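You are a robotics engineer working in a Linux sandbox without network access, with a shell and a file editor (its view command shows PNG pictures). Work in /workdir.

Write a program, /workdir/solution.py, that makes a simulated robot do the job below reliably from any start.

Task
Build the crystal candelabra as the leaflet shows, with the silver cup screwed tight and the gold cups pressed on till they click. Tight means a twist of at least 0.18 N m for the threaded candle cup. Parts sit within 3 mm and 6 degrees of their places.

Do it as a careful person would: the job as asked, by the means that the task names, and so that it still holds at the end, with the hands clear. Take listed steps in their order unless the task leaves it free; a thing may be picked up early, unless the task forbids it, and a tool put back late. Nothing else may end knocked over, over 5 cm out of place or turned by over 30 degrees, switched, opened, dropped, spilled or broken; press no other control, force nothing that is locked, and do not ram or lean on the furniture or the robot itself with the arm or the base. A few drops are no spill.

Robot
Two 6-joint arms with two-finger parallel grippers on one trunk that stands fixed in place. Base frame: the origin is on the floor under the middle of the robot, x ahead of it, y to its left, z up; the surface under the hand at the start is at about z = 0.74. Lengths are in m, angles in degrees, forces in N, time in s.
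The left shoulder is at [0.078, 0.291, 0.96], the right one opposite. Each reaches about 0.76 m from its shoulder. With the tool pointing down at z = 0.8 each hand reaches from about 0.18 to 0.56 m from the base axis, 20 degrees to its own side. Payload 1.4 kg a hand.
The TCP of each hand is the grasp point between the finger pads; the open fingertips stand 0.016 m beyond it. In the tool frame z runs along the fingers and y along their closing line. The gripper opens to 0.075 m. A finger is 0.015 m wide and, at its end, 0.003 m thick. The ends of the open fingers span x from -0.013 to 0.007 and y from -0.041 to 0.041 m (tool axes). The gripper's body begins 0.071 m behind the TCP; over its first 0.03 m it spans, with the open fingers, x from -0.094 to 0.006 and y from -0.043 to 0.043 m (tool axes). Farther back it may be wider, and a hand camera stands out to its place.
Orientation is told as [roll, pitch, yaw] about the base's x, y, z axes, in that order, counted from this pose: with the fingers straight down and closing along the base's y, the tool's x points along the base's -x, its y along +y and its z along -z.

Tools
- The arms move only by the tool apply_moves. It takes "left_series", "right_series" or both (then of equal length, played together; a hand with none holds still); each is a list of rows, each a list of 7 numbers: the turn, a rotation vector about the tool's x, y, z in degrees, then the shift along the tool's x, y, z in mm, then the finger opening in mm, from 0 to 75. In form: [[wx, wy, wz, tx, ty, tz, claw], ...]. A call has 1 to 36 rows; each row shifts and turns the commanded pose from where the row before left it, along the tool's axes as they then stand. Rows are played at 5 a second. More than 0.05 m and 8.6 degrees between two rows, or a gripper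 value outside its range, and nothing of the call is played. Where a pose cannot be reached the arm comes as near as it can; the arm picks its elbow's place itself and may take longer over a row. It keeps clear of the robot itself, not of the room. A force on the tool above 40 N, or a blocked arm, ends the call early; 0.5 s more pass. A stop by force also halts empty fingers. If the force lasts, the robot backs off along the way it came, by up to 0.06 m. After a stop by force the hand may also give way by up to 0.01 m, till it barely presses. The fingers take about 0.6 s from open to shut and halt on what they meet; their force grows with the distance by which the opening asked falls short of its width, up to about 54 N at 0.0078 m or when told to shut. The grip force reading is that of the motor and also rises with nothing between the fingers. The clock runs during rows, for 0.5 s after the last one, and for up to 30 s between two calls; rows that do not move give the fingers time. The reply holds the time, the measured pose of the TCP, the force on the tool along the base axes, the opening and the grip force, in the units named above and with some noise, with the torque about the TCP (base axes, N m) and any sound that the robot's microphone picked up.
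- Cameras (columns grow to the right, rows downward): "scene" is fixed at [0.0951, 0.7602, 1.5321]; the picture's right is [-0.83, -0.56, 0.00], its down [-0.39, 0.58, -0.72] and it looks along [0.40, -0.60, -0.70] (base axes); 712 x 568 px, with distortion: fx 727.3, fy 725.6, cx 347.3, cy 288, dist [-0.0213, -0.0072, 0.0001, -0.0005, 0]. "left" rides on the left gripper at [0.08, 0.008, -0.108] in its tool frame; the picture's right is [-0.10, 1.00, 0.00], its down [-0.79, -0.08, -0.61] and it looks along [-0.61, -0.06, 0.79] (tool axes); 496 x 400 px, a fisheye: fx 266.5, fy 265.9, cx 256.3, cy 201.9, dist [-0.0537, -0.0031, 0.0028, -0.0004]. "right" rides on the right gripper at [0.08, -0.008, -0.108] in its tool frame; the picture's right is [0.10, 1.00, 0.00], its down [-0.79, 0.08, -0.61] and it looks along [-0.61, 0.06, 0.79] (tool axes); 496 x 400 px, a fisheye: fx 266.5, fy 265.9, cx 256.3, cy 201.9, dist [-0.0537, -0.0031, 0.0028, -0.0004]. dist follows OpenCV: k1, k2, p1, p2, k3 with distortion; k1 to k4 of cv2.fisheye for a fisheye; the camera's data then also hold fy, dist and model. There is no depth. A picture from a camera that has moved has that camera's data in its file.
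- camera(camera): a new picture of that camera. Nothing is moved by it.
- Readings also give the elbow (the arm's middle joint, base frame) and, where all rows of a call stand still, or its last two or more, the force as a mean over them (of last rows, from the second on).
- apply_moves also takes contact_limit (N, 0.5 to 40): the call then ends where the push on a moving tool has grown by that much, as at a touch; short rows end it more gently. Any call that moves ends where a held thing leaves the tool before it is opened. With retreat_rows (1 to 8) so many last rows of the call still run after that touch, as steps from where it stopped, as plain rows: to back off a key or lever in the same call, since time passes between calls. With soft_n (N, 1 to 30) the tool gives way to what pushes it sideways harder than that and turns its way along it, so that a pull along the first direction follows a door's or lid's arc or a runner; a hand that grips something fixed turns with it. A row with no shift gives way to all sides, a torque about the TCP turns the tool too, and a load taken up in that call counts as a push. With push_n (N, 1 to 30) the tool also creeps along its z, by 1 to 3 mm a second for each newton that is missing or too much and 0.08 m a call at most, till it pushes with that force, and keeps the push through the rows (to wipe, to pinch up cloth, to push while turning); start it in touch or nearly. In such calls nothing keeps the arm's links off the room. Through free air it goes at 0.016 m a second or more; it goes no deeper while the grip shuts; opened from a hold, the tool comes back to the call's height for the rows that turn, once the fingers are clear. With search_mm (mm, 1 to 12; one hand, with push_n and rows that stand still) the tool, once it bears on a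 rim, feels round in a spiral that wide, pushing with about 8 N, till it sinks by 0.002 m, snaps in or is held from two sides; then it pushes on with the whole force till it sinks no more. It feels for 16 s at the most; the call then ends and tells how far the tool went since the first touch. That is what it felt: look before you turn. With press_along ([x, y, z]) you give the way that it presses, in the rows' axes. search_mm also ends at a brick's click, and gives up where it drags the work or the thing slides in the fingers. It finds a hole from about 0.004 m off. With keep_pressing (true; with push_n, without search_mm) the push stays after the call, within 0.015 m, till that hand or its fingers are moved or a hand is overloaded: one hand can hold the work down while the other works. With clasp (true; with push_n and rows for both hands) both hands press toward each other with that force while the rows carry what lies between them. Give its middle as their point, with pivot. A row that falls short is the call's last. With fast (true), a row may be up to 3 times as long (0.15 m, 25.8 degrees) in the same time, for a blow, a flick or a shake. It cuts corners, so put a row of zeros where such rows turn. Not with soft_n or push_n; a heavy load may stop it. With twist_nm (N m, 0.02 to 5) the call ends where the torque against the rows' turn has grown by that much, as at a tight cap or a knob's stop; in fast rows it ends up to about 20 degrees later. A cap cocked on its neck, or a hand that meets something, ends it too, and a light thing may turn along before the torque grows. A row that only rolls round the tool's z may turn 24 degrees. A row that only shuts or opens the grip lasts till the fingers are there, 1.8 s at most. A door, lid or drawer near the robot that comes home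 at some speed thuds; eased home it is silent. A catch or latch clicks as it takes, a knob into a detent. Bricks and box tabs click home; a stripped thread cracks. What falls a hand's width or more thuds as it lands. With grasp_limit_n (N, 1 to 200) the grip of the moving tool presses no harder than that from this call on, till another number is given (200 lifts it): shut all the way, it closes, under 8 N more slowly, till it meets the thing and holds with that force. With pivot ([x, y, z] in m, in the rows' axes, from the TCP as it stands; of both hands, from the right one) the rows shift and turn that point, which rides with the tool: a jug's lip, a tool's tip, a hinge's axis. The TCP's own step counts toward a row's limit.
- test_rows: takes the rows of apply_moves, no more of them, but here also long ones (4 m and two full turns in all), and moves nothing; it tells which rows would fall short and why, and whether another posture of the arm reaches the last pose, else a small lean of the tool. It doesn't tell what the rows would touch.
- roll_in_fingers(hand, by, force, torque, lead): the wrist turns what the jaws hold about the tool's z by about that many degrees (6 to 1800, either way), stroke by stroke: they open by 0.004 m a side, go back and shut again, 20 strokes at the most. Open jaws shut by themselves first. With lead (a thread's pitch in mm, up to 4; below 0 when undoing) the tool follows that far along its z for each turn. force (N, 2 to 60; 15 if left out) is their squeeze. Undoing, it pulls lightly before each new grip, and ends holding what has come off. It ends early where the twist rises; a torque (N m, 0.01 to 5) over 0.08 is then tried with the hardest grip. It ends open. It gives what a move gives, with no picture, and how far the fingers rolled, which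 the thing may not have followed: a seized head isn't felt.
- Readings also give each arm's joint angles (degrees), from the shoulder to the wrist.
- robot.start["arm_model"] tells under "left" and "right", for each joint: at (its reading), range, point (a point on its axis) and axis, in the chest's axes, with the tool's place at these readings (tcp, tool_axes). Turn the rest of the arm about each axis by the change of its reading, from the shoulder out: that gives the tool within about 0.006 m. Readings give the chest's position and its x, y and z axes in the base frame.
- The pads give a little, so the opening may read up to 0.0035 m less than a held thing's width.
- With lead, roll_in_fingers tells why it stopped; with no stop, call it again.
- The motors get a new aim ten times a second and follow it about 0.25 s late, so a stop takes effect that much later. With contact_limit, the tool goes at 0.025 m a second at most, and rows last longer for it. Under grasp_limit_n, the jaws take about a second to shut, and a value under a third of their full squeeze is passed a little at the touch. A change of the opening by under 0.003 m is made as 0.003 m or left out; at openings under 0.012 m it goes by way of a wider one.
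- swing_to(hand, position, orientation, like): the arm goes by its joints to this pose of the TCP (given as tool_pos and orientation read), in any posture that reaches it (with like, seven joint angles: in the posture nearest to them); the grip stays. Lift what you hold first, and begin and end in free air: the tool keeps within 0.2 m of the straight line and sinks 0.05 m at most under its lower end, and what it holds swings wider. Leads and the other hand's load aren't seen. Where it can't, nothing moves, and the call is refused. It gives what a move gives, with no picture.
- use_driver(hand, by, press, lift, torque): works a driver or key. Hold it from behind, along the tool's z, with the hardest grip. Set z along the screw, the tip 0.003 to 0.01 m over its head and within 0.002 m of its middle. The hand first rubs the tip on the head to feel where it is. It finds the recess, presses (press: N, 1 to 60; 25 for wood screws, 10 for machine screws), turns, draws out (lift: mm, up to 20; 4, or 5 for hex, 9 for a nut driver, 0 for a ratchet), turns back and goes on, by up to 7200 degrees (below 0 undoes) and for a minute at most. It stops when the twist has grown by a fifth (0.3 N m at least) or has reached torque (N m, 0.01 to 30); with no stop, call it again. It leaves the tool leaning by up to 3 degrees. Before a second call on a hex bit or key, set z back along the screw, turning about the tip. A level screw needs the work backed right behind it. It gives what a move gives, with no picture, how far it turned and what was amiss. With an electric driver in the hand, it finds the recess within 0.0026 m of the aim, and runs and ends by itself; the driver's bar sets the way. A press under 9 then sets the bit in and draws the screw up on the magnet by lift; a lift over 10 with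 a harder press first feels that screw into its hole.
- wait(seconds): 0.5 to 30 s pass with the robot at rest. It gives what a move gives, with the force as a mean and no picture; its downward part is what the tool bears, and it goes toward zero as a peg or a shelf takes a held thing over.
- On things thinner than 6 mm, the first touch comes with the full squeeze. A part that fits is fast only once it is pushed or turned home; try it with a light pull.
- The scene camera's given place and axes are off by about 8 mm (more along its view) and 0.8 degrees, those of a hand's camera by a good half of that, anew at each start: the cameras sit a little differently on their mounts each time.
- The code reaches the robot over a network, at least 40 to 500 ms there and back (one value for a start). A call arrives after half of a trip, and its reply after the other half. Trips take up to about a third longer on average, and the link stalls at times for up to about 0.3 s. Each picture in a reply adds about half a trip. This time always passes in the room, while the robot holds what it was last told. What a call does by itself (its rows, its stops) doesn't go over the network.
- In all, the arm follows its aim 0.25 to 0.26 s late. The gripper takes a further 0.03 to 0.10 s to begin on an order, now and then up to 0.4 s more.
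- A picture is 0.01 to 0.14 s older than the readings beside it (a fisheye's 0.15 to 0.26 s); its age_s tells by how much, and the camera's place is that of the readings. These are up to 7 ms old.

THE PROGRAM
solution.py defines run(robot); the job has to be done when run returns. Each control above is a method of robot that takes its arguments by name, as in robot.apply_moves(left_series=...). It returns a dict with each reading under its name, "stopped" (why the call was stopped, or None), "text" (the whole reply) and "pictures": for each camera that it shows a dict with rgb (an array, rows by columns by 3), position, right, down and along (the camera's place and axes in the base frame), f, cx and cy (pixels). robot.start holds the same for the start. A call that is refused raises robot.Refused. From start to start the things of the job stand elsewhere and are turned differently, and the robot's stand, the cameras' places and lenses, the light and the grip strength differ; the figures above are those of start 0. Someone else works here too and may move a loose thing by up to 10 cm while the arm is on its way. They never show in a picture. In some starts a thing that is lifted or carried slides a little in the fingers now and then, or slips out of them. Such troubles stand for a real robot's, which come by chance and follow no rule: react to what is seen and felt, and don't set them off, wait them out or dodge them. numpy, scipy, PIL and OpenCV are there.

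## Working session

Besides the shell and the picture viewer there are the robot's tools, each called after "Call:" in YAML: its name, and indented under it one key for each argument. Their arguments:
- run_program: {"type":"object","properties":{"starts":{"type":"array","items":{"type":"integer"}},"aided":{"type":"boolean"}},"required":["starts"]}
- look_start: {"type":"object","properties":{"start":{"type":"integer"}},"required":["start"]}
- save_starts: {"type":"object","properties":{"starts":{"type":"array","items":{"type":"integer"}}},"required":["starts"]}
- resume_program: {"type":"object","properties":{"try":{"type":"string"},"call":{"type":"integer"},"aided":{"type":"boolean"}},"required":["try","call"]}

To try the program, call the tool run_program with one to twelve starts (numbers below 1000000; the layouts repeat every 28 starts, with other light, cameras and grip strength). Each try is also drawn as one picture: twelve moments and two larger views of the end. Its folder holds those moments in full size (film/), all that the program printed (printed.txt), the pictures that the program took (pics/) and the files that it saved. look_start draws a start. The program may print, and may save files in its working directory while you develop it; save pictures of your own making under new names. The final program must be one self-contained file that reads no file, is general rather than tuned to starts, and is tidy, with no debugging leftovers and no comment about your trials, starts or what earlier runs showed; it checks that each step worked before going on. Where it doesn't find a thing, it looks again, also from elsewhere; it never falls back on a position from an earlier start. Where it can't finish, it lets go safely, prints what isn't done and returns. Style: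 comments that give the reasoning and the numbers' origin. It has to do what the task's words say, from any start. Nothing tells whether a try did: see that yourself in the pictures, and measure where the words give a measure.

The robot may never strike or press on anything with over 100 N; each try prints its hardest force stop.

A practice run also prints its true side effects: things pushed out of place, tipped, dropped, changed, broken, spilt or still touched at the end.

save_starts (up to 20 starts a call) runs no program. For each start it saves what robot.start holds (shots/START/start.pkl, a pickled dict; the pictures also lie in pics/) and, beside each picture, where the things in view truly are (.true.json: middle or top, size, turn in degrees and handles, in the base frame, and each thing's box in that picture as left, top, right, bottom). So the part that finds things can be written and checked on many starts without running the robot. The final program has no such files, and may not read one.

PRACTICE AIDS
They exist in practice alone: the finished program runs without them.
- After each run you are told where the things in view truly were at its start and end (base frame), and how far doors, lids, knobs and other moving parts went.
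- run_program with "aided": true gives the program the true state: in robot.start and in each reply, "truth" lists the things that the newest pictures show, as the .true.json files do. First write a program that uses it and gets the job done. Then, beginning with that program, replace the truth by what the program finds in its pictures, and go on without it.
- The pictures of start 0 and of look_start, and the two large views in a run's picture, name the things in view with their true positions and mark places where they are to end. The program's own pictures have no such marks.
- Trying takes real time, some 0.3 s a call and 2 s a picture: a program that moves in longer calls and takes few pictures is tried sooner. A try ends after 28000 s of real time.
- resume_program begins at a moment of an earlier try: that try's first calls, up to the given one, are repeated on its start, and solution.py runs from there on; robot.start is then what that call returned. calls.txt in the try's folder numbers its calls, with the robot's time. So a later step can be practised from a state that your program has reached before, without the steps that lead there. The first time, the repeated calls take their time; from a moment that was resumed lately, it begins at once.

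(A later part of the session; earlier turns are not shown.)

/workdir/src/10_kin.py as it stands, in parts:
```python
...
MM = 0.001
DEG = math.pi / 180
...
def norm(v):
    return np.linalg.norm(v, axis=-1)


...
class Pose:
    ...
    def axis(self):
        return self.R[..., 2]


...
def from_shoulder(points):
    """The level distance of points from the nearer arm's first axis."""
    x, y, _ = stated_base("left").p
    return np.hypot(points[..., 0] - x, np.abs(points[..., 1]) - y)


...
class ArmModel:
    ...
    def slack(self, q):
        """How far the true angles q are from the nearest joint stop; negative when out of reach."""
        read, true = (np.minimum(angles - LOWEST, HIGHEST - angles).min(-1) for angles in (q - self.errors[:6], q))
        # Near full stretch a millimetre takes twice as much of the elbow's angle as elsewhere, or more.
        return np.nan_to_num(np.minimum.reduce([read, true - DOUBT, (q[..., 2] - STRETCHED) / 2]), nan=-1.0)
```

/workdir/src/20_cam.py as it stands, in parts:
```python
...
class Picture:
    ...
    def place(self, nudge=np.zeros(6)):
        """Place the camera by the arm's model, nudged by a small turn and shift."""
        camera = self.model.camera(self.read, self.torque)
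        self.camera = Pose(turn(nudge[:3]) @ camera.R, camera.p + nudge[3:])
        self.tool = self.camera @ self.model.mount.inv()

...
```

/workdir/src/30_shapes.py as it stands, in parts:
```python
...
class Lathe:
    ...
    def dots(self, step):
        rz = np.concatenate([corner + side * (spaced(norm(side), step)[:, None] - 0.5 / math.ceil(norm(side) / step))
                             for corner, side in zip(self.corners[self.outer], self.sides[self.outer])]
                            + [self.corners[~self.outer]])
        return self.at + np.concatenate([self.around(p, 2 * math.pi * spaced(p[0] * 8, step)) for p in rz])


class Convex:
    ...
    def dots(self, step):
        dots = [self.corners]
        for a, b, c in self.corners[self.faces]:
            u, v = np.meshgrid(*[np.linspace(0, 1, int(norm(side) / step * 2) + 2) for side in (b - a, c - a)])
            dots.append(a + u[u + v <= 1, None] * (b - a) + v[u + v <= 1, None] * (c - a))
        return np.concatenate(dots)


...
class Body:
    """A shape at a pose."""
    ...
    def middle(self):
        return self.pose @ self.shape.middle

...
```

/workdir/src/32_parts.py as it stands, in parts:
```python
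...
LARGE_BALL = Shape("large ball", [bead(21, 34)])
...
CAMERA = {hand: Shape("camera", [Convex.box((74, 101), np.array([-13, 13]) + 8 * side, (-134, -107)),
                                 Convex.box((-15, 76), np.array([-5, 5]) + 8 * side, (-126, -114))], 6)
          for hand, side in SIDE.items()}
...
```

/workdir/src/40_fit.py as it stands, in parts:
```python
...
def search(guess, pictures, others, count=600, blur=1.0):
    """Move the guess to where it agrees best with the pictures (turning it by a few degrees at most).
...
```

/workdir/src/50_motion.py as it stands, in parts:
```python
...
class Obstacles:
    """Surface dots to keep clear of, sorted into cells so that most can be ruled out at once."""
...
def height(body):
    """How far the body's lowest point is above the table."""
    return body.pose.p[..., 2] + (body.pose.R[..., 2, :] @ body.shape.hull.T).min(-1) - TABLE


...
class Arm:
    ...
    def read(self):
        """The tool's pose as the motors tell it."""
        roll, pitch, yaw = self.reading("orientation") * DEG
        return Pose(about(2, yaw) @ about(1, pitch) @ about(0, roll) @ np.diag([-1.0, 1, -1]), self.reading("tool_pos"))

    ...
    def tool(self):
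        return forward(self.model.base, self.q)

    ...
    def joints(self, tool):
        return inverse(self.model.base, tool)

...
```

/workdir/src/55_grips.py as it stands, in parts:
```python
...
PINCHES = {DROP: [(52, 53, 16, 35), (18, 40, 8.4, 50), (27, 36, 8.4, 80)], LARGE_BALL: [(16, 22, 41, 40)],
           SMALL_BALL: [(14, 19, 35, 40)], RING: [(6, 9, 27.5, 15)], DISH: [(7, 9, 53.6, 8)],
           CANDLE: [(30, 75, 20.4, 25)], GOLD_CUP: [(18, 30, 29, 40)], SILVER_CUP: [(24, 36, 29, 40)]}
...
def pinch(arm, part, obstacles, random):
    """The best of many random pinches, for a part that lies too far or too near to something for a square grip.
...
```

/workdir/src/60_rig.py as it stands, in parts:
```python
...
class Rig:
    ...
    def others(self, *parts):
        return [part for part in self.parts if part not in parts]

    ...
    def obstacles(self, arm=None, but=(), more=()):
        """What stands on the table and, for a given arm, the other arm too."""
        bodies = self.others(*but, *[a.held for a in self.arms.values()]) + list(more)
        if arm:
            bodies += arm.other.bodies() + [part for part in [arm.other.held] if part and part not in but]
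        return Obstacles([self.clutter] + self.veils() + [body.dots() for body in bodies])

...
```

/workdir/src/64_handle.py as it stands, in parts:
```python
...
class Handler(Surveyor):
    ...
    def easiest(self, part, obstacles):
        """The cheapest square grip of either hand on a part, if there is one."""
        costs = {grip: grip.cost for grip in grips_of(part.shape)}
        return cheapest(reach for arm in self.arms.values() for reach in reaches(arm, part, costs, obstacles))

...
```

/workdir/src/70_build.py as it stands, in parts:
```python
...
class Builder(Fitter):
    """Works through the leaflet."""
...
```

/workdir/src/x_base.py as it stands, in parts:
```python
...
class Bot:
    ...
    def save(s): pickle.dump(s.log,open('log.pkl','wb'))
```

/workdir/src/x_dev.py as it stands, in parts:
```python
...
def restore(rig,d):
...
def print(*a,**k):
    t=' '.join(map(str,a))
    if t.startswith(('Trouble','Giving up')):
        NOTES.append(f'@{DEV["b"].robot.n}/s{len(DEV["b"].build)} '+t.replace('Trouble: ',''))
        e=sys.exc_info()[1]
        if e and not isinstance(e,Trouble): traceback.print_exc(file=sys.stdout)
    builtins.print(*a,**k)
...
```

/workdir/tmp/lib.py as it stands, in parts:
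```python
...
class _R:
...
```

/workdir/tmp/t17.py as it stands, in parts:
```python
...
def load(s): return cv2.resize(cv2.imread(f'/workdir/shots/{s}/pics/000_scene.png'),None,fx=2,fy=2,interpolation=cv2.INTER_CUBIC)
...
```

View /workdir/tmp/a.png

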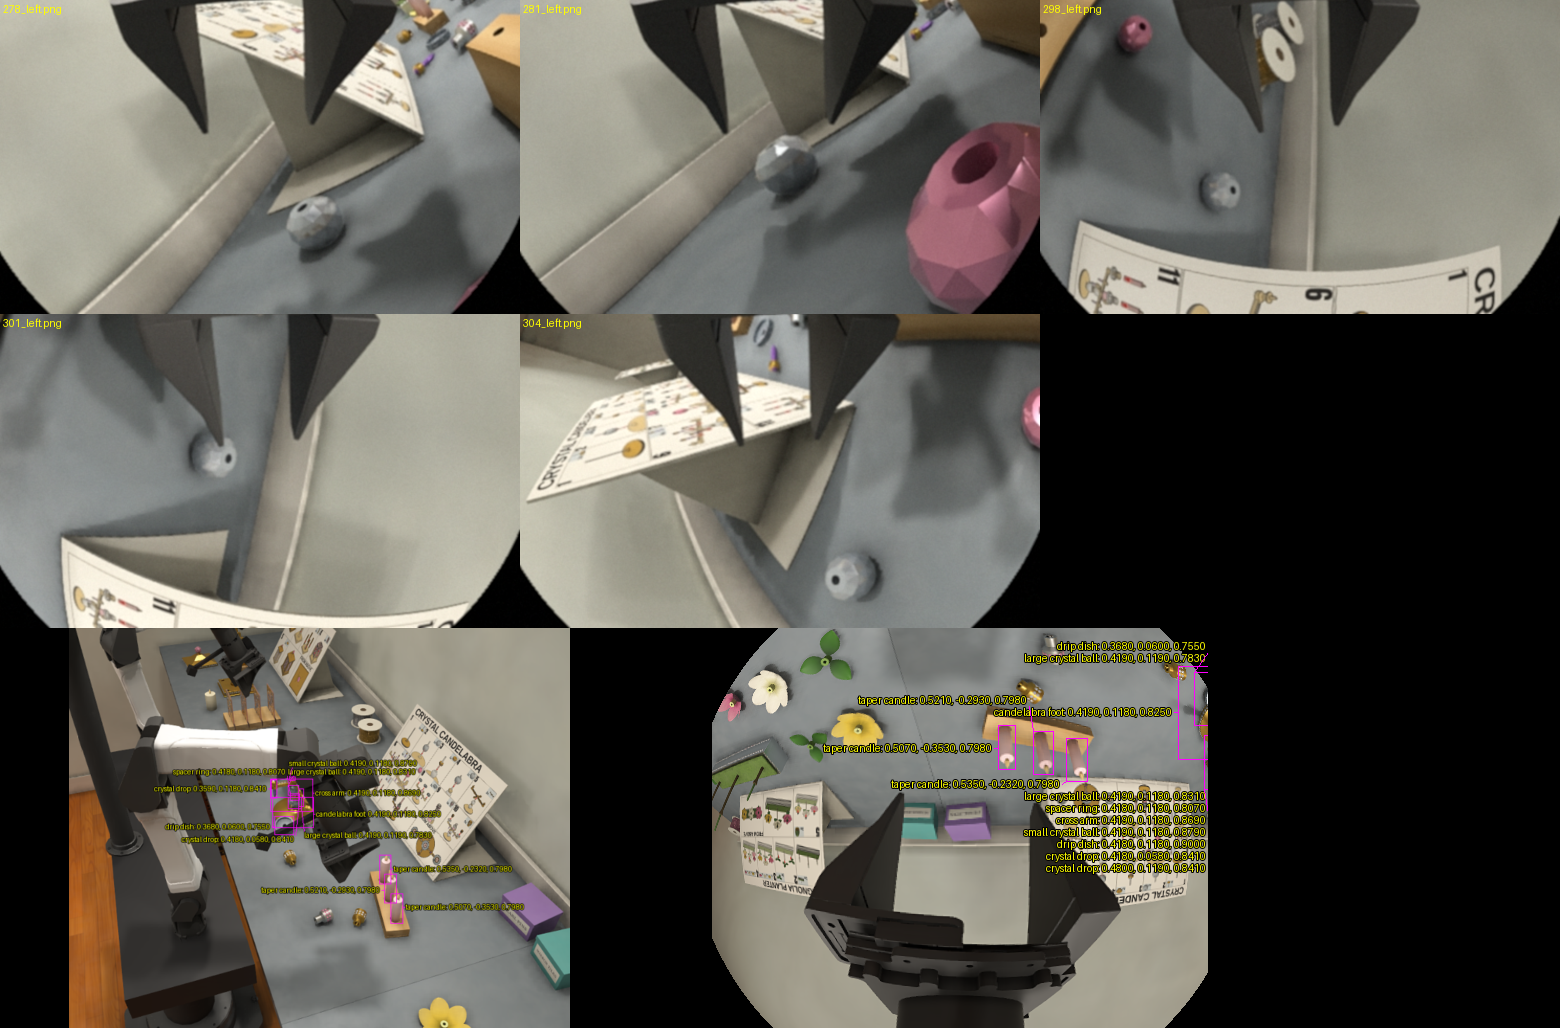

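```bash
cd /workdir; export OMP_NUM_THREADS=1 OPENBLAS_NUM_THREADS=1; ls runs/051_start65/ck_* | head -5; cat > tmp/farball.py <<'E'
exec(open('/workdir/tmp/lib.py').read())
d=pickle.load(open('/workdir/runs/051_start65/ck_03.pkl','rb')); rig=Builder(_R(d['reading'])); restore(rig,d)
ball=max([p for p in rig.parts if p.shape is LARGE_BALL],key=lambda p:p.middle[0]); arm=rig.arms['left']
print(ball.middle,from_shoulder(ball.middle),[(str(p),p.middle[:2]) for p in rig.others(ball) if norm(p.middle-ball.middle)<0.25])
def show(tag,r):
    if not r: return print(tag,None)
    q=arm.joints(r.tool)
    print(tag,f'cost {r.cost:.1f} grip {r.grip.cost:.1f} z {r.grip.place[2]/MM:.1f} spot',r.grip.spot[::2]/MM,f'lean {np.arccos(-r.tool.axis[2])/DEG:.0f} slope {np.arcsin(r.tool.R[2,1])/DEG:.0f} lift {r.lift/MM:.1f} open {r.opening/MM:.0f} slack {arm.model.slack(q)/DEG:.1f} q',q/DEG,'cam',round(height(Body(CAMERA['left'],r.tool))/MM),'way',r.way/MM)
for tag,obs in (('all',rig.obstacles()),('no small',rig.obstacles(but=[p for p in rig.others(ball) if p.shape in PINCHES])),('none',Obstacles([ball.dots()]))):
    show(tag+' sq',rig.easiest(ball,obs))
    for k in range(3): show(tag,pinch(arm,ball,obs,rig.random))
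E
time python3 tmp/farball.py; sed -n 1,135p src/10_kin.py | grep -n "def \|^[A-Z_]* =" | head -50
```

```text
runs/051_start65/ck_00.pkl
runs/051_start65/ck_01.pkl
runs/051_start65/ck_02.pkl
runs/051_start65/ck_03.pkl
runs/051_start65/ck_04.pkl
[0.78 0.16 0.76] 0.7318960029346344 [('empty block', array([0.59, 0.2 ])), ('small ball', array([0.67, 0.27])), ('drop', array([0.55, 0.21]))]
all sq None
all cost 5.3 grip 3.4 z 19.1 spot [ 2.74 11.73] lean 62 slope 33 lift 4.8 open 59 slack 3.1 q [ -8.26  88.26 -59.89   3.18 -21.91  50.62] cam 4 way [-29.5   19.39  18.81]
all cost 5.0 grip 3.0 z 21.6 spot [ 1.89 10.98] lean 62 slope 34 lift 3.5 open 59 slack 3.7 q [ -8.47  87.57 -58.56   2.14 -20.92  50.58] cam 6 way [-29.86  18.92  18.72]
all cost 5.0 grip 3.2 z 21.9 spot [ 2.38 11.41] lean 62 slope 35 lift 3.0 open 59 slack 4.6 q [ -8.66  86.7  -56.74   1.   -20.31  51.31] cam 8 way [-30.05  18.65  18.68]
no small sq None
no small cost 4.6 grip 2.8 z 21.6 spot [ 2.13 11.16] lean 61 slope 32 lift 2.7 open 59 slack 4.3 q [ -9.79  86.82 -57.48   1.38 -14.8   45.66] cam 7 way [-31.38  15.8   19.12]
no small cost 4.9 grip 2.9 z 20.6 spot [ 2.29 11.39] lean 61 slope 32 lift 2.8 open 57 slack 3.0 q [ -9.73  87.8  -59.96   3.63 -15.07  45.72] cam 7 way [-31.08  15.9   19.53]
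no small cost 4.6 grip 2.8 z 20.3 spot [ 1.8  11.03] lean 61 slope 31 lift 3.9 open 59 slack 2.8 q [ -9.68  88.13 -60.42   3.67 -15.09  45.05] cam 6 way [-31.12  15.89  19.47]
none sq None
none cost 4.3 grip 2.6 z 21.4 spot [ 2.07 11.07] lean 61 slope 31 lift 2.3 open 59 slack 3.6 q [-11.23  87.26 -58.71   1.88  -7.95  40.13] cam 6 way [-32.8   12.17  19.4 ]
none cost 4.3 grip 2.7 z 21.8 spot [ 2.15 11.26] lean 61 slope 31 lift 1.9 open 59 slack 3.7 q [-11.67  87.2  -58.68   1.81  -6.02  39.31] cam 7 way [-33.15  11.14  19.42]
none cost 4.4 grip 2.6 z 21.7 spot [ 1.63 10.96] lean 61 slope 31 lift 2.5 open 59 slack 3.6 q [-11.02  87.28 -58.77   2.07  -8.85  40.95] cam 6 way [-32.59  12.64  19.45]
5:MM = 0.001
6:DEG = math.pi / 180
7:TABLE = 0.74
8:UP = np.array([0.0, 0.0, 1.0])
9:HANDS = ("left", "right")
10:SIDE = {"left": 1.0, "right": -1.0}
11:OTHER = {"left": "right", "right": "left"}
34:def norm(v):
38:def unit(v):
42:def grid(*axes):
46:def flat(angle):
51:def about(axis, angle):
61:def turn(rotvec):
65:def rotvec(R):
69:def skew(v):
74:def swing(a, b):
80:def attitude(heading, lean, bank=0.0):
85:def apply(R, v):
92:    def __init__(self, R, p):
95:    def __matmul__(self, other):
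100:    def __getitem__(self, index):
105:    def stack(poses):
108:    def inv(self):
112:    def local(self, points):
116:    def shifted(self, shift):
119:    def turned(self, R, pivot):
122:    def minus(self, other):
126:    def plus(self, move):
130:    def axis(self):
134:def spun(angles):
real	1m32.020s
user	1m28.913s
sys	0m3.020s
```

```bash
cd /workdir; sed -n '128,299p' src/10_kin.py
```

```text
    @property
    def axis(self):
        return self.R[..., 2]


def spun(angles):
    """Turns about a thing's own axis."""
    return Pose(about(2, angles), np.zeros(3))


def placed(place):
    return Pose(np.eye(3), place)


# ======================================================================================
# The arms. The link lengths are those of robot.start["arm_model"], turned back to the
# posture with the upper arm upright and the forearm and fingers pointing ahead; the six
# angles here count from that posture, with the same signs for both arms.
# ======================================================================================

LINKS = np.array([[0, 0, 0], [0.02, 0, 0], [0, 0, 0.264], [0.245, 0, 0.06], [0.074, 0, 0], [0, 0, 0]])
JOINT_AXES = (2, 1, 1, 1, 2, 0)
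TOOL_AXES = np.array([[0.0, 0, 1], [0, 1, 0], [-1, 0, 0]])
WRIST = np.array([-0.044, 0, -0.1663])  # where the last two joint axes cross, in the tool frame
# The joints' ranges from robot.start["arm_model"], counted from that posture.
LOWEST = np.array([-148, -88, -88, -88, -88, -118]) * DEG
HIGHEST = np.array([148, 118, 85, 88, 88, 118]) * DEG
# The controller keeps the readings within that range; the joints' own stops go by the true angles, which are
# known to about this much.
DOUBT = 2 * DEG
# From here on the elbow is within 2 mm of full stretch, where the force reading runs wild.
STRETCHED = -66 * DEG
# How stiffly the joints follow their command (N m per rad), from their lag under a known weight.
STIFFNESS = np.array([400, 400, 450, 14, 12, 10])
NO_LOAD = np.zeros(6)  # a load is a force on the hand (base axes) and the point where it acts (tool frame)
# Rough mass (kg) and its middle for the links from the upper arm on. They only shape the sag,
# whose size the calibration finds.
LINK_MASSES = ((1.5, (0, 0, 0.13)), (1.0, (0.125, 0, 0.05)), (0.45, (0.055, 0, 0.04)),
               (0.4, (0.035, 0, 0)), (0.65, (0.065, 0, 0)))


def stated_base(hand):
    """The arm's first axis, at the height of its shoulder."""
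    return Pose(np.eye(3), [0.06, 0.3 * SIDE[hand], 0.96])


def from_shoulder(points):
    """The level distance of points from the nearer arm's first axis."""
    x, y, _ = stated_base("left").p
    return np.hypot(points[..., 0] - x, np.abs(points[..., 1]) - y)


def link_frames(base, q):
    """Origins (..., 6, 3) and axes (..., 6, 3, 3) of the links at joint angles q (..., 6)."""
    R, p = base.R, base.p + np.zeros(q.shape[:-1] + (3,))
    origins, axes = [], []
    for k in range(6):
        p = p + R @ LINKS[k]
        R = R @ about(JOINT_AXES[k], q[..., k])
        origins.append(p)
        axes.append(R)
    return np.stack(origins, -2), np.stack(axes, -3)


def forward(base, q):
    """The tool's pose at joint angles q."""
    origins, axes = link_frames(base, q)
    R = axes[..., 5, :, :] @ TOOL_AXES
    return Pose(R, origins[..., 5, :] - R @ WRIST)


def inverse(base, tool):
    """Joint angles (elbow up) for one or many tool poses; NaN where out of reach."""
    w = base.local(tool.p + tool.R @ WRIST)
    yaw = np.arctan2(w[..., 1], w[..., 0])
    L = about(2, -yaw) @ base.R.T @ tool.R @ TOOL_AXES.T
    pitch = np.arctan2(-L[..., 2, 0], L[..., 0, 0])
    x = np.hypot(w[..., 0], w[..., 1]) - LINKS[1, 0] - LINKS[4, 0] * np.cos(pitch)
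    z = w[..., 2] + LINKS[4, 0] * np.sin(pitch)
    upper, fore, far = LINKS[2, 2], norm(LINKS[3]), np.hypot(x, z)
    with np.errstate(invalid="ignore"):
        lift = np.arctan2(x, z) - np.arccos((upper**2 + far**2 - fore**2) / (2 * upper * far))
        elbow = math.pi - np.arccos((upper**2 + fore**2 - far**2) / (2 * upper * fore))
    elbow = elbow - math.atan2(LINKS[3, 0], LINKS[3, 2])
    return np.stack([yaw, lift, elbow, pitch - lift - elbow, np.arcsin(np.clip(L[..., 1, 0], -1, 1)),
                     np.arctan2(-L[..., 1, 2], L[..., 1, 1])], -1)


def joint_axes(axes):
    return np.stack([axes[..., k, :, JOINT_AXES[k]] for k in range(6)], -2)


def gravity_torque(base, q):
    origins, axes = link_frames(base, q)
    along, torque = joint_axes(axes), np.zeros(q.shape)
    for k, (mass, middle) in enumerate(LINK_MASSES, 1):
        lever = (origins[..., k, :] + axes[..., k, :, :] @ middle)[..., None, :] - origins[..., :k + 1, :]
        torque[..., :k + 1] += (along[..., :k + 1, :] * np.cross(lever, -9.81 * mass * UP)).sum(-1)
    return torque


def load_torque(base, q, load):
    origins, axes = link_frames(base, q)
    lever = (forward(base, q) @ load[3:])[..., None, :] - origins
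    return (joint_axes(axes) * np.cross(lever, load[:3])).sum(-1)


def camera_mount(hand):
    """The camera's stated place in the tool frame (axes: right, down, along)."""
    s = SIDE[hand]
    along, right = unit(np.array([-0.609, -0.0597 * s, 0.791])), np.array([-0.0975 * s, 0.9952, 0])
    down = unit(np.cross(along, right))
    return Pose(np.stack([np.cross(down, along), down, along], 1), [0.08, 0.008 * s, -0.108])


class ArmModel:
    """Where an arm truly is for its readings.

    The joints read with an offset and give under the arm's weight, the camera sits off its mount
    and the arm off its stand. `errors` holds 6 offsets, 6 sags (rad per N m), the mount's turn
    and shift, and the stand's turn and shift.
    """

    # What the calibration starts from, and how far it may go from there. The usual values are the part of the errors
    # that belongs to the arms' build: the wrist's sag and the stands' lean. For the scatter the task gives 2 to 6
    # degrees at the fingertips, which the three soft wrist joints account for, and some 5 mm and half a degree for
    # a camera.
    USUAL = np.r_[np.zeros(6), np.array([0, 0.035, 0.04, 0.3, 0.8, 0]) * DEG, np.zeros(6),
                  0, -1.15 * DEG, 0, 4 * MM, 0, -5.5 * MM]
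    SCATTER = np.r_[np.array([0.5, 0.5, 0.5, 2, 2, 3]) * DEG, np.array([1e-3, 0.01, 0.01, 0.05, 0.2, 1e-3]) * DEG,
                    [0.3 * DEG] * 3, 6 * MM, 2.5 * MM, 6 * MM, [0.3 * DEG] * 3, [5 * MM] * 3]

    def __init__(self, hand):
        self.hand, self.stated = hand, stated_base(hand)
        self.set(self.USUAL.copy())

    def set(self, errors):
        mount = camera_mount(self.hand)
        self.errors = errors
        self.mount = Pose(turn(errors[12:15]) @ mount.R, mount.p + errors[15:18])
        self.base = Pose(turn(errors[18:21]), self.stated.p + errors[21:24])

    def torque(self, q, load):
        return gravity_torque(self.base, q) + load_torque(self.base, q, load)

    def true_joints(self, read, torque):
        return read + self.errors[:6] + self.errors[6:12] * torque

    def read_joints(self, true, load):
        read = true - self.errors[:6]
        return read - self.errors[6:12] * self.torque(read, load)

    def camera(self, read, torque):
        return forward(self.base, self.true_joints(read, torque)) @ self.mount

    def camera_slopes(self, read, torque):
        """How the camera turns and shifts (6 rows, base axes) with each of the errors."""
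        origins, axes = link_frames(self.base, self.true_joints(read, torque))
        along, tool, eye = joint_axes(axes), axes[5] @ TOOL_AXES, self.camera(read, torque).p
        joints = np.c_[along, np.cross(along, eye - origins)].T
        zero, one = np.zeros((3, 3)), np.eye(3)
        return np.c_[joints, joints * torque, np.r_[tool, zero], np.r_[zero, tool],
                     np.r_[one, -skew(eye - self.base.p)], np.r_[zero, one]]

    def slack(self, q):
        """How far the true angles q are from the nearest joint stop; negative when out of reach."""
        read, true = (np.minimum(angles - LOWEST, HIGHEST - angles).min(-1) for angles in (q - self.errors[:6], q))
        # Near full stretch a millimetre takes twice as much of the elbow's angle as elsewhere, or more.
        return np.nan_to_num(np.minimum.reduce([read, true - DOUBT, (q[..., 2] - STRETCHED) / 2]), nan=-1.0)
```

```bash
cd /workdir; tail -34 runs/064_start1017/calls.txt | awk '{printf "%s:%s:%s ", $1,$2,substr($4,1,3)}'; echo; for n in 278 281 298; do cat runs/064_start1017/pics/${n}_left.json | cut -c1-170; echo; done; grep -B3 -A12 "TAKE large ball at \[0.78" runs/051_start65/printed.txt | cut -c1-250; echo; grep -h "fingers shut to" runs/0[456]*/printed.txt | grep Trouble | sort | uniq -c; grep -h "TAKE.*pitch None" runs/0[56]*/printed.txt | wc -l
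```

```text
252:372.3:app 253:374.8:app 254:375.6:app 255:376.8:app 256:378.4:app 257:379.2:app 258:381.7:app 259:387.4:app 260:388.5:wai 261:388.6:cam 262:390.6:app 263:391.7:wai 264:391.8:cam 265:398.7:app 266:399.8:wai 267:399.9:cam 268:411.5:app 269:412.3:app 270:416.8:app 271:417.6:app 272:422.1:app 273:422.9:app 274:427.3:app 275:428.1:app 276:432.3:app 277:433.1:app 278:437.7:app 279:438.5:app 280:443.0:app 281:443.8:app 282:448.3:app 283:449.1:app 284:453.9:app 285:455.0:app 
{"position": [0.6612, 0.2995, 0.8482], "right": [0.6722, 0.4508, 0.5872], "down": [-0.4942, -0.3174, 0.8093], "along": [0.5512, -0.8343, 0.0093], "f": 266.5, "cx": 256.3,

{"position": [0.6609, 0.2985, 0.7894], "right": [0.6712, 0.45, 0.5891], "down": [-0.4971, -0.3162, 0.808], "along": [0.5498, -0.8352, 0.0115], "f": 266.5, "cx": 256.3, "c

{"position": [0.6393, 0.0918, 0.9686], "right": [-0.5324, -0.0904, -0.8417], "down": [-0.5572, 0.7858, 0.2682], "along": [0.6371, 0.6118, -0.4688], "f": 266.5, "cx": 256.

[207] locate spacer ring 0.49 [-0.52 -0.64  1.19] 0.6
== checkpoint 03 at call 207 t=309.7
##### 3 large ball
[207] TAKE large ball at [0.78 0.16] left cost 5.1 pitch None z21 spot [ 2.44 11.47] lean 62 lift 3.3
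   fit@[210] candle block s=0.61 n=146 d=[-0.2   0.85  0.  ] r=[ 0.    0.   -0.03]
   fit@[210] large ball s=0.47 n=224 d=[-0.05 -1.46  0.  ] r=[0. 0. 0.]
   fit@[213] candle block s=0.35 n=17 d=[-0.18  0.09  0.  ] r=[0.   0.   0.45]
   fit@[213] large ball s=0.38 n=234 d=[-0.54  0.43  0.  ] r=[0. 0. 0.]
[220] closed True 39.9 lag [-1.01  0.65 -2.87]
[221] SETDOWN large ball
[226] set down [0.4  0.23 0.78]
[226] LOOKNEAR [0.44 0.24 0.76] ['large ball']
   fit@[230, 233, 236] drop s=0.29 n=560 d=[ 0.57 -0.8   0.  ] r=[0.  0.  0.6]
   fit@[230, 233, 236] drop s=0.35 n=360 d=[-0.05  0.89  0.  ] r=[0.   0.   0.31]
[236] regain large ball [0.39 0.23 0.76] [0. 0. 1.] 0.26
[236] still lost []

     16 Trouble: the fingers shut to 0.0 mm on the drop.
      1 Trouble: the fingers shut to 0.0 mm on the large ball.
      1 Trouble: the fingers shut to 1.0 mm on the drop.
      1 Trouble: the fingers shut to 23.0 mm on the silver cup.
58
```

```bash
cd /workdir; sed -n '238,258p' runs/064_start1017/calls.txt | awk '{printf "%s:%s:%s ", $1,$2,substr($4,1,3)}'; echo; python3 - <<'E'
from PIL import Image, ImageDraw
import glob
fs=['runs/064_start1017/pics/281_left.png']
for r in ('051_start65','050_start37','039_start9'):
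    import re
    t=open(f'runs/{r}/printed.txt').read(); m=re.search(r'TAKE large ball at \[0.78.*?closed',t,re.S); n=re.findall(r'fit@\[(\d+)\] large',m.group(0))[-1]
    fs.append((r,int(n)))
import pickle, numpy as np
im=Image.new('RGB',(1600,400))
for i,f in enumerate(fs):
    a=Image.open(f).convert('RGB') if i==0 else Image.fromarray(np.array(pickle.load(open(f'runs/{f[0]}/raw/{f[1]:04d}.pkl','rb'))['data']['rgb']).astype('u1'))
    im.paste(a.rotate(180).crop((140,110,340,310)).resize((400,400),Image.BICUBIC),(400*i,0))
im.save('tmp/a.png')
E
ls runs/064_start1017/film; python3 - <<'E'
from PIL import Image
a=Image.open('/workdir/tmp/a.png')
import glob
fs=sorted(glob.glob('/workdir/runs/064_start1017/film/*'))
print(fs[-5:])
E
```

```text
238:337.9:cam 239:338.0:cam 240:360.7:app 241:361.8:wai 242:361.9:cam 243:363.3:app 244:364.4:wai 245:364.5:cam 246:366.0:app 247:367.2:app 248:368.2:app 249:369.3:app 250:370.3:app 251:371.3:app 252:372.3:app 253:374.8:app 254:375.6:app 255:376.8:app 256:378.4:app 257:379.2:app 258:381.7:app 
00_0s.png
01_21s.png
02_38s.png
03_62s.png
04_87s.png
05_106s.png
06_137s.png
07_186s.png
08_234s.png
09_293s.png
10_361s.png
11_455s.png
['/workdir/runs/064_start1017/film/07_186s.png', '/workdir/runs/064_start1017/film/08_234s.png', '/workdir/runs/064_start1017/film/09_293s.png', '/workdir/runs/064_start1017/film/10_361s.png', '/workdir/runs/064_start1017/film/11_455s.png']Traceback (most recent call last):
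  File "<stdin>", line 11, in <module>
FileNotFoundError: [Errno 2] No such file or directory: 'runs/039_start9/raw/0153.pkl'
```

View /workdir/tmp/a.png

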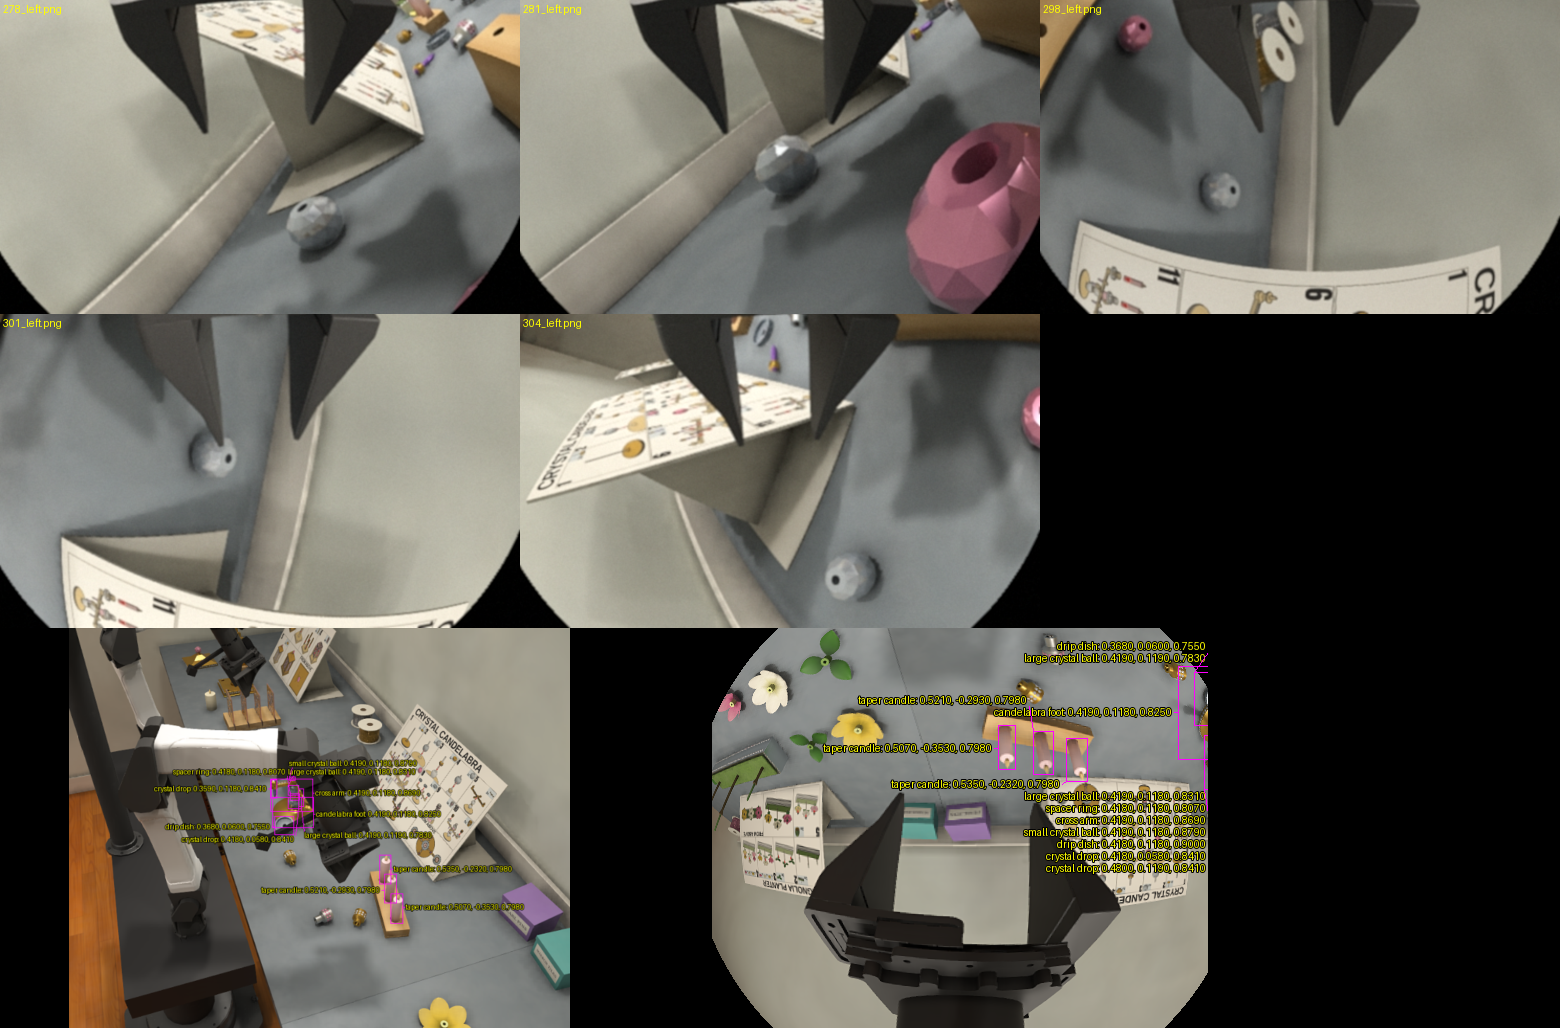

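```bash
cd /workdir; sed -n '6,200p' src/20_cam.py; sed -n '6,200p' src/40_fit.py
```

```text
    """One picture of a hand camera with the camera's true place; `others` are the bodies of the other arm."""

    def __init__(self, data, model, gap, others=(), load=NO_LOAD):
        self.model, self.hand, self.others = model, model.hand, list(others)
        self.rgb = np.asarray(data["rgb"], np.uint8)
        self.focal = np.array([data["f"], data["fy"]])
        self.middle = np.array([data["cx"], data["cy"]])
        self.bend = np.r_[np.asarray(data["dist"], float)[::-1], 1.0]
        axes = np.array([data["right"], data["down"], data["along"]]).T
        told = Pose(turn(rotvec(axes)), data["position"])
        self.read = inverse(model.stated, told @ camera_mount(self.hand).inv())
        self.torque = model.torque(self.read, load)
        self.place()
        self.free = self.off_gripper(gap)

    @property
    @functools.lru_cache(10)  # an edge map takes 10 MB, and a fit uses eight pictures at most
    def edges(self):
        return EdgeMap(self.rgb)

    def off_gripper(self, gap):
        """The pixels that show neither the hand's own gripper nor the black rim of the fisheye."""
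        lit = cv2.blur(self.rgb.max(2), (3, 3)) > 14
        rows, columns = np.indices(lit.shape)
        centre = np.hypot(columns - self.middle[0], rows - self.middle[1]) < 0.9 * self.focal[0]
        free = cv2.erode((lit | centre).astype(np.uint8), np.ones((9, 9), np.uint8), borderValue=0)
        return self.blank(free, gripper(self.hand, self.tool, gap)[:3])

    def blank(self, mask, bodies):
        """Clear the pixels of a mask that show these bodies, and three more all round."""
        for body in bodies:
            for solid in body.shape.solids:
                local = self.camera.local(body.pose @ solid.creases[0])
                if len(local := local[local[:, 2] > 0]):
                    outline = cv2.convexHull((self.pixels(local) * 4).astype(np.int32))
                    cv2.fillConvexPoly(mask, outline, 0, shift=2)
                    cv2.polylines(mask, [outline], True, 0, 6, shift=2)
        return mask

    def place(self, nudge=np.zeros(6)):
        """Place the camera by the arm's model, nudged by a small turn and shift."""
        camera = self.model.camera(self.read, self.torque)
        self.camera = Pose(turn(nudge[:3]) @ camera.R, camera.p + nudge[3:])
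        self.tool = self.camera @ self.model.mount.inv()

    def pixels(self, local):
        """Pixels of points given in the camera's own axes (OpenCV's fisheye model)."""
        off = np.hypot(local[..., 0], local[..., 1])
        theta = np.arctan2(off, local[..., 2])
        reach = theta * np.polyval(self.bend, np.minimum(theta, 1.4) ** 2) / np.maximum(off, 1e-9)
        return self.middle + self.focal * local[..., :2] * reach[..., None]

    def project(self, points):
        return self.pixels(self.camera.local(points))

    def local_rays(self, pixels):
        """The lines of sight through pixels, in the camera's own axes."""
        xy = (pixels - self.middle) / self.focal
        theta = reach = np.maximum(norm(xy), 1e-9)
        for _ in range(8):
            theta = reach / np.polyval(self.bend, theta**2)
        return np.concatenate([xy * (np.sin(theta) / reach)[..., None], np.cos(theta)[..., None]], -1)


def sample(image, pixels, mode=cv2.INTER_LINEAR):
    """The image's values at any array of pixels; zero outside."""
    spots = np.ascontiguousarray(pixels, np.float32).reshape(-1, 2)
    padded = np.zeros((-(-len(spots) // 1024) * 1024 + 1024, 2), np.float32)
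    padded[:len(spots)] = spots
    values = cv2.remap(image, padded.reshape(-1, 1024, 2), None, mode)
    return values.reshape((-1,) + image.shape[2:])[:len(spots)].reshape(pixels.shape[:-1] + image.shape[2:])


class EdgeMap:
    """A picture's colour gradients, and from them how strongly an edge of each direction shows."""

    # Brightness and two colour differences. Those count more, since shadows leave them alone.
    CHANNELS = np.array([[0.33, 0.34, 0.33], [0.8, -0.8, 0], [0.4, 0.4, -0.8]], np.float32)

    def __init__(self, rgb):
        image = cv2.GaussianBlur(rgb.astype(np.float32) @ self.CHANNELS.T, (0, 0), 0.6)
        self.dx, self.dy = (cv2.Scharr(image, cv2.CV_32F, *d) / 32 for d in ((1, 0), (0, 1)))
        xx, yy, xy = ((a * b).sum(2) for a, b in ((self.dx, self.dx), (self.dy, self.dy), (self.dx, self.dy)))
        self.grain = math.sqrt(np.percentile((xx + yy)[100:300, 100:400], 30)) + 0.2
        usual = cv2.GaussianBlur(xx + yy, (0, 0), 1.5) + (2.5 * self.grain) ** 2
        # Doubled-angle form: against a curve's doubled normal it gives about 1 on an edge along the
        # curve, -1 on one across it, and nothing on average in clutter.
        field = np.stack([xx - yy, 2 * xy], -1) / usual[..., None]
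        self.fields = {0: field / np.maximum(norm(field), 1)[..., None]}

    def agreement(self, pixels, normals, blur=0):
        """How well the picture, within about `blur` pixels, shows edges with these normals."""
        if blur not in self.fields:
            self.fields[blur] = cv2.GaussianBlur(self.fields[0], (0, 0), blur) * math.hypot(1, blur)
        field, x, y = sample(self.fields[blur], pixels), normals[..., 0], normals[..., 1]
        return field[..., 0] * (x * x - y * y) + field[..., 1] * 2 * x * y

    def peaks(self, pixels, normals, reach):
        """Edges met along each normal: their offsets (pixels) and their strengths (0 to 1, 0 for none)."""
        steps = np.arange(-reach - 0.5, reach + 0.6, 0.5)
        spots = pixels[:, None] + normals[:, None] * steps[:, None]
        dx, dy = sample(self.dx, spots, cv2.INTER_CUBIC), sample(self.dy, spots, cv2.INTER_CUBIC)
        x, y = normals[:, 0, None, None], normals[:, 1, None, None]
        across, along = norm(dx * x + dy * y), norm(dy * x - dx * y)
        before, here, after = across[:, :-2], across[:, 1:-1], across[:, 2:]
        offset = steps[1:-1] + 0.25 * (after - before) / np.maximum(2 * here - before - after, 1e-6)
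        clear = np.maximum(here**2 - 3 * along[:, 1:-1] ** 2, 0)
        strength = clear / (here**2 + (3 * self.grain) ** 2) * np.sqrt(here / (across.max(1)[:, None] + 1e-6))
        peak = (here > before) & (here >= after)
        return np.where(peak, offset, 0), strength * peak


def freedom(shift, tilt=0.0, spin=0.0, axes=np.eye(3)):
    """How far a pose may be off (one sigma), as columns of turn and shift, in the given axes."""
    sizes = np.r_[tilt, tilt, spin, np.broadcast_to(shift, 3)]
    return (np.kron(np.eye(2), axes) * sizes)[:, sizes > 0]


class Guess:
    """Bodies that move as one, their freedom about a pivot, and how far from it their edges count."""

    def __init__(self, bodies, free, pivot=None, within=np.inf):
        self.bodies, self.free, self.within = bodies, free, within
        self.pivot = bodies[0].middle if pivot is None else pivot
        self.start, self.state = [body.pose for body in bodies], np.zeros(free.shape[1])
        self.score = self.seen = 0.0

    def set(self, state):
        """Move the bodies by so many sigmas of each freedom."""
        self.state, move = state, self.free @ state
        for body, pose in zip(self.bodies, self.start):
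            body.pose = pose.turned(turn(move[:3]), self.pivot).shifted(move[3:])

    @property
    def centre(self):
        return self.pivot + self.free[3:] @ self.state

    def edges(self, picture, others):
        edges = visible_edges(self.bodies, picture, others)
        return [column[norm(edges[0] - self.centre) < self.within] for column in edges]


def visible_edges(bodies, picture, others):
    """Edge points of the bodies that the picture shows: places, tangents and weights (pixels of edge)."""
    eye, found = picture.camera.p, []
    for body in bodies:
        points, tangents, normals, weights = body.shape.edges(body.pose.local(eye))
        found.append((body.pose @ points, tangents @ body.pose.R.T, normals @ body.pose.R.T, weights))
    points, tangents, normals, weights = [np.concatenate(column) for column in zip(*found)]
    keep = np.nonzero(sample(picture.free, picture.project(points), cv2.INTER_NEAREST))[0]
    keep = keep[~hidden(points[keep] + 0.4 * MM * normals[keep], eye, list(bodies) + others + picture.others)]
    points, tangents = points[keep], tangents[keep]
    shown = norm(np.cross(tangents, unit(points - eye))) * picture.focal[0] / norm(points - eye)
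    return points, tangents, weights[keep] * shown


def edge_normals(picture, points, tangents):
    """Where edge points lie in the picture, and the directions across the edges there."""
    pixels = picture.project(points)
    return pixels, unit(picture.project(points + 1e-4 * tangents) - pixels)[..., ::-1] * [1, -1]


def search(guess, pictures, others, count=600, blur=1.0):
    """Move the guess to where it agrees best with the pictures (turning it by a few degrees at most).

    Tries `count` states over its freedom, then more round the best of them; returns the best merit.
    """
    random, centre, views = np.random.default_rng(0), guess.centre, [guess.edges(p, others) for p in pictures]

    def merits(states, blur):
        moves = (states - guess.state) @ guess.free.T
        R, total = turn(moves[:, :3]).transpose(0, 2, 1), -2 * (states**2).sum(1)
        for picture, (points, tangents, weights) in zip(pictures, views):
            every = len(points) // 100 + 1  # a hundred points a picture are enough here
            moved = centre + moves[:, None, 3:] + (points[::every] - centre) @ R
            pixels, normals = edge_normals(picture, moved, tangents[::every] @ R)
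            total += picture.edges.agreement(pixels, normals, blur) @ weights[::every] * every
        return total

    size = len(guess.state)
    states = np.r_[[guess.state], random.normal(0, 1.1, (count, size))]
    best = states[np.argsort(-merits(states, blur))[:8]]
    states = (best + random.normal(0, min(0.4, 1.5 * count ** (-1 / size)), (count // 16, 8, size))).reshape(-1, size)
    states = np.r_[best, states]
    total = merits(states, min(blur, 1.0))
    guess.set(states[np.argmax(total)])
    return total.max()


def displacement(bodies, picture, others):
    """By how much one picture shows these bodies off their places, if it clearly does (7 % more merit)."""
    axes = swing(UP, unit(bodies[0].middle - picture.camera.p))
    near, far = (Guess([Body(body.shape, body.pose) for body in bodies], freedom([size, size, size / 2], axes=axes))
                 for size in (0.4 * MM, 3 * MM))
    here, there = (search(guess, [picture], others, 600, 1.5) for guess in (near, far))
    return (far.centre - far.pivot) * (there > 1.07 * here + 20)


def fit(guesses, pictures, others=(), reach=4.0, play=1.0):
    """Draw the guesses onto the pictures' edges, from up to `reach` pixels away.

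    Each camera may be off a little too, alike for all guesses, so their places relative to each
    other come out better than their own. Sets each guess's score (0 to 1) and pixels of edge seen.
    """
    ends = np.cumsum([0] + [len(g.state) for g in guesses] + [6] * len(pictures))
    blocks = [slice(a, b) for a, b in zip(ends, ends[1:])]
    cameras = blocks[len(guesses):]
    loose, nudges = np.r_[[0.1 * DEG] * 3, [0.3 * MM] * 3] * play, np.zeros((len(pictures), 6))
    tolerances = np.r_[np.geomspace(reach / 2, 0.6, 5), 0.6]
    for round_, tolerance in enumerate(tolerances):
        if round_ % 3 == 0:  # which edges show changes little from round to round
            rest = [list(others) + [b for h in guesses if h is not g for b in h.bodies] for g in guesses]
            edges = [[g.edges(p, r) for p in pictures] for g, r in zip(guesses, rest)]
            frames = [g.bodies[0].pose.inv() for g in guesses]
        now = np.concatenate([g.state for g in guesses] + [nudges.ravel()])
        H, b = np.eye(len(now)), -now
        for guess, block, frame, views in zip(guesses, blocks, frames, edges):
            moved, guess.score, guess.seen = guess.bodies[0].pose @ frame, 0.0, 1e-6
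            for picture, own, nudge, (points, tangents, weights) in zip(pictures, cameras, nudges * loose, views):
                if not len(points):
                    continue
                eye = picture.camera.p
                points, tangents = moved @ points, tangents @ moved.R.T
                shown = points + nudge[3:] + np.cross(nudge[:3], points - eye)
                pixels, normals = edge_normals(picture, shown, tangents)
                offsets, strengths = picture.edges.peaks(pixels, normals, max(2.0, round(2.5 * tolerance)))
                pull = strengths * np.exp(-0.5 * (offsets / tolerance) ** 2)
                miss, sure = (pull * offsets).sum(1) / (pull.sum(1) + 1e-9), pull.max(1)
                beside = picture.project(shown[:, None] + 1e-5 * np.eye(3))
                slope = ((beside - pixels[:, None]) * normals[:, None]).sum(2) / 1e-5
                J = np.zeros((len(points), len(now)))
                J[:, block] = np.c_[np.cross(points - guess.centre, slope), slope] @ guess.free
                J[:, own] = np.c_[np.cross(points - eye, slope), slope] * loose
                # An edge's errors hang together over some 8 pixels of its length.
                weighted = J.T * (weights * sure / 8 / tolerance**2)
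                H, b = H + weighted @ J, b + weighted @ miss
                guess.score, guess.seen = guess.score + weights @ sure, guess.seen + weights.sum()
            guess.score /= guess.seen
        now = now + 1.3 * np.linalg.solve(H, b)  # a little over the step, since the pull of an edge falls short
        for guess, block in zip(guesses, blocks):
            guess.set(now[block])
        nudges = now[ends[len(guesses)]:].reshape(-1, 6)
```

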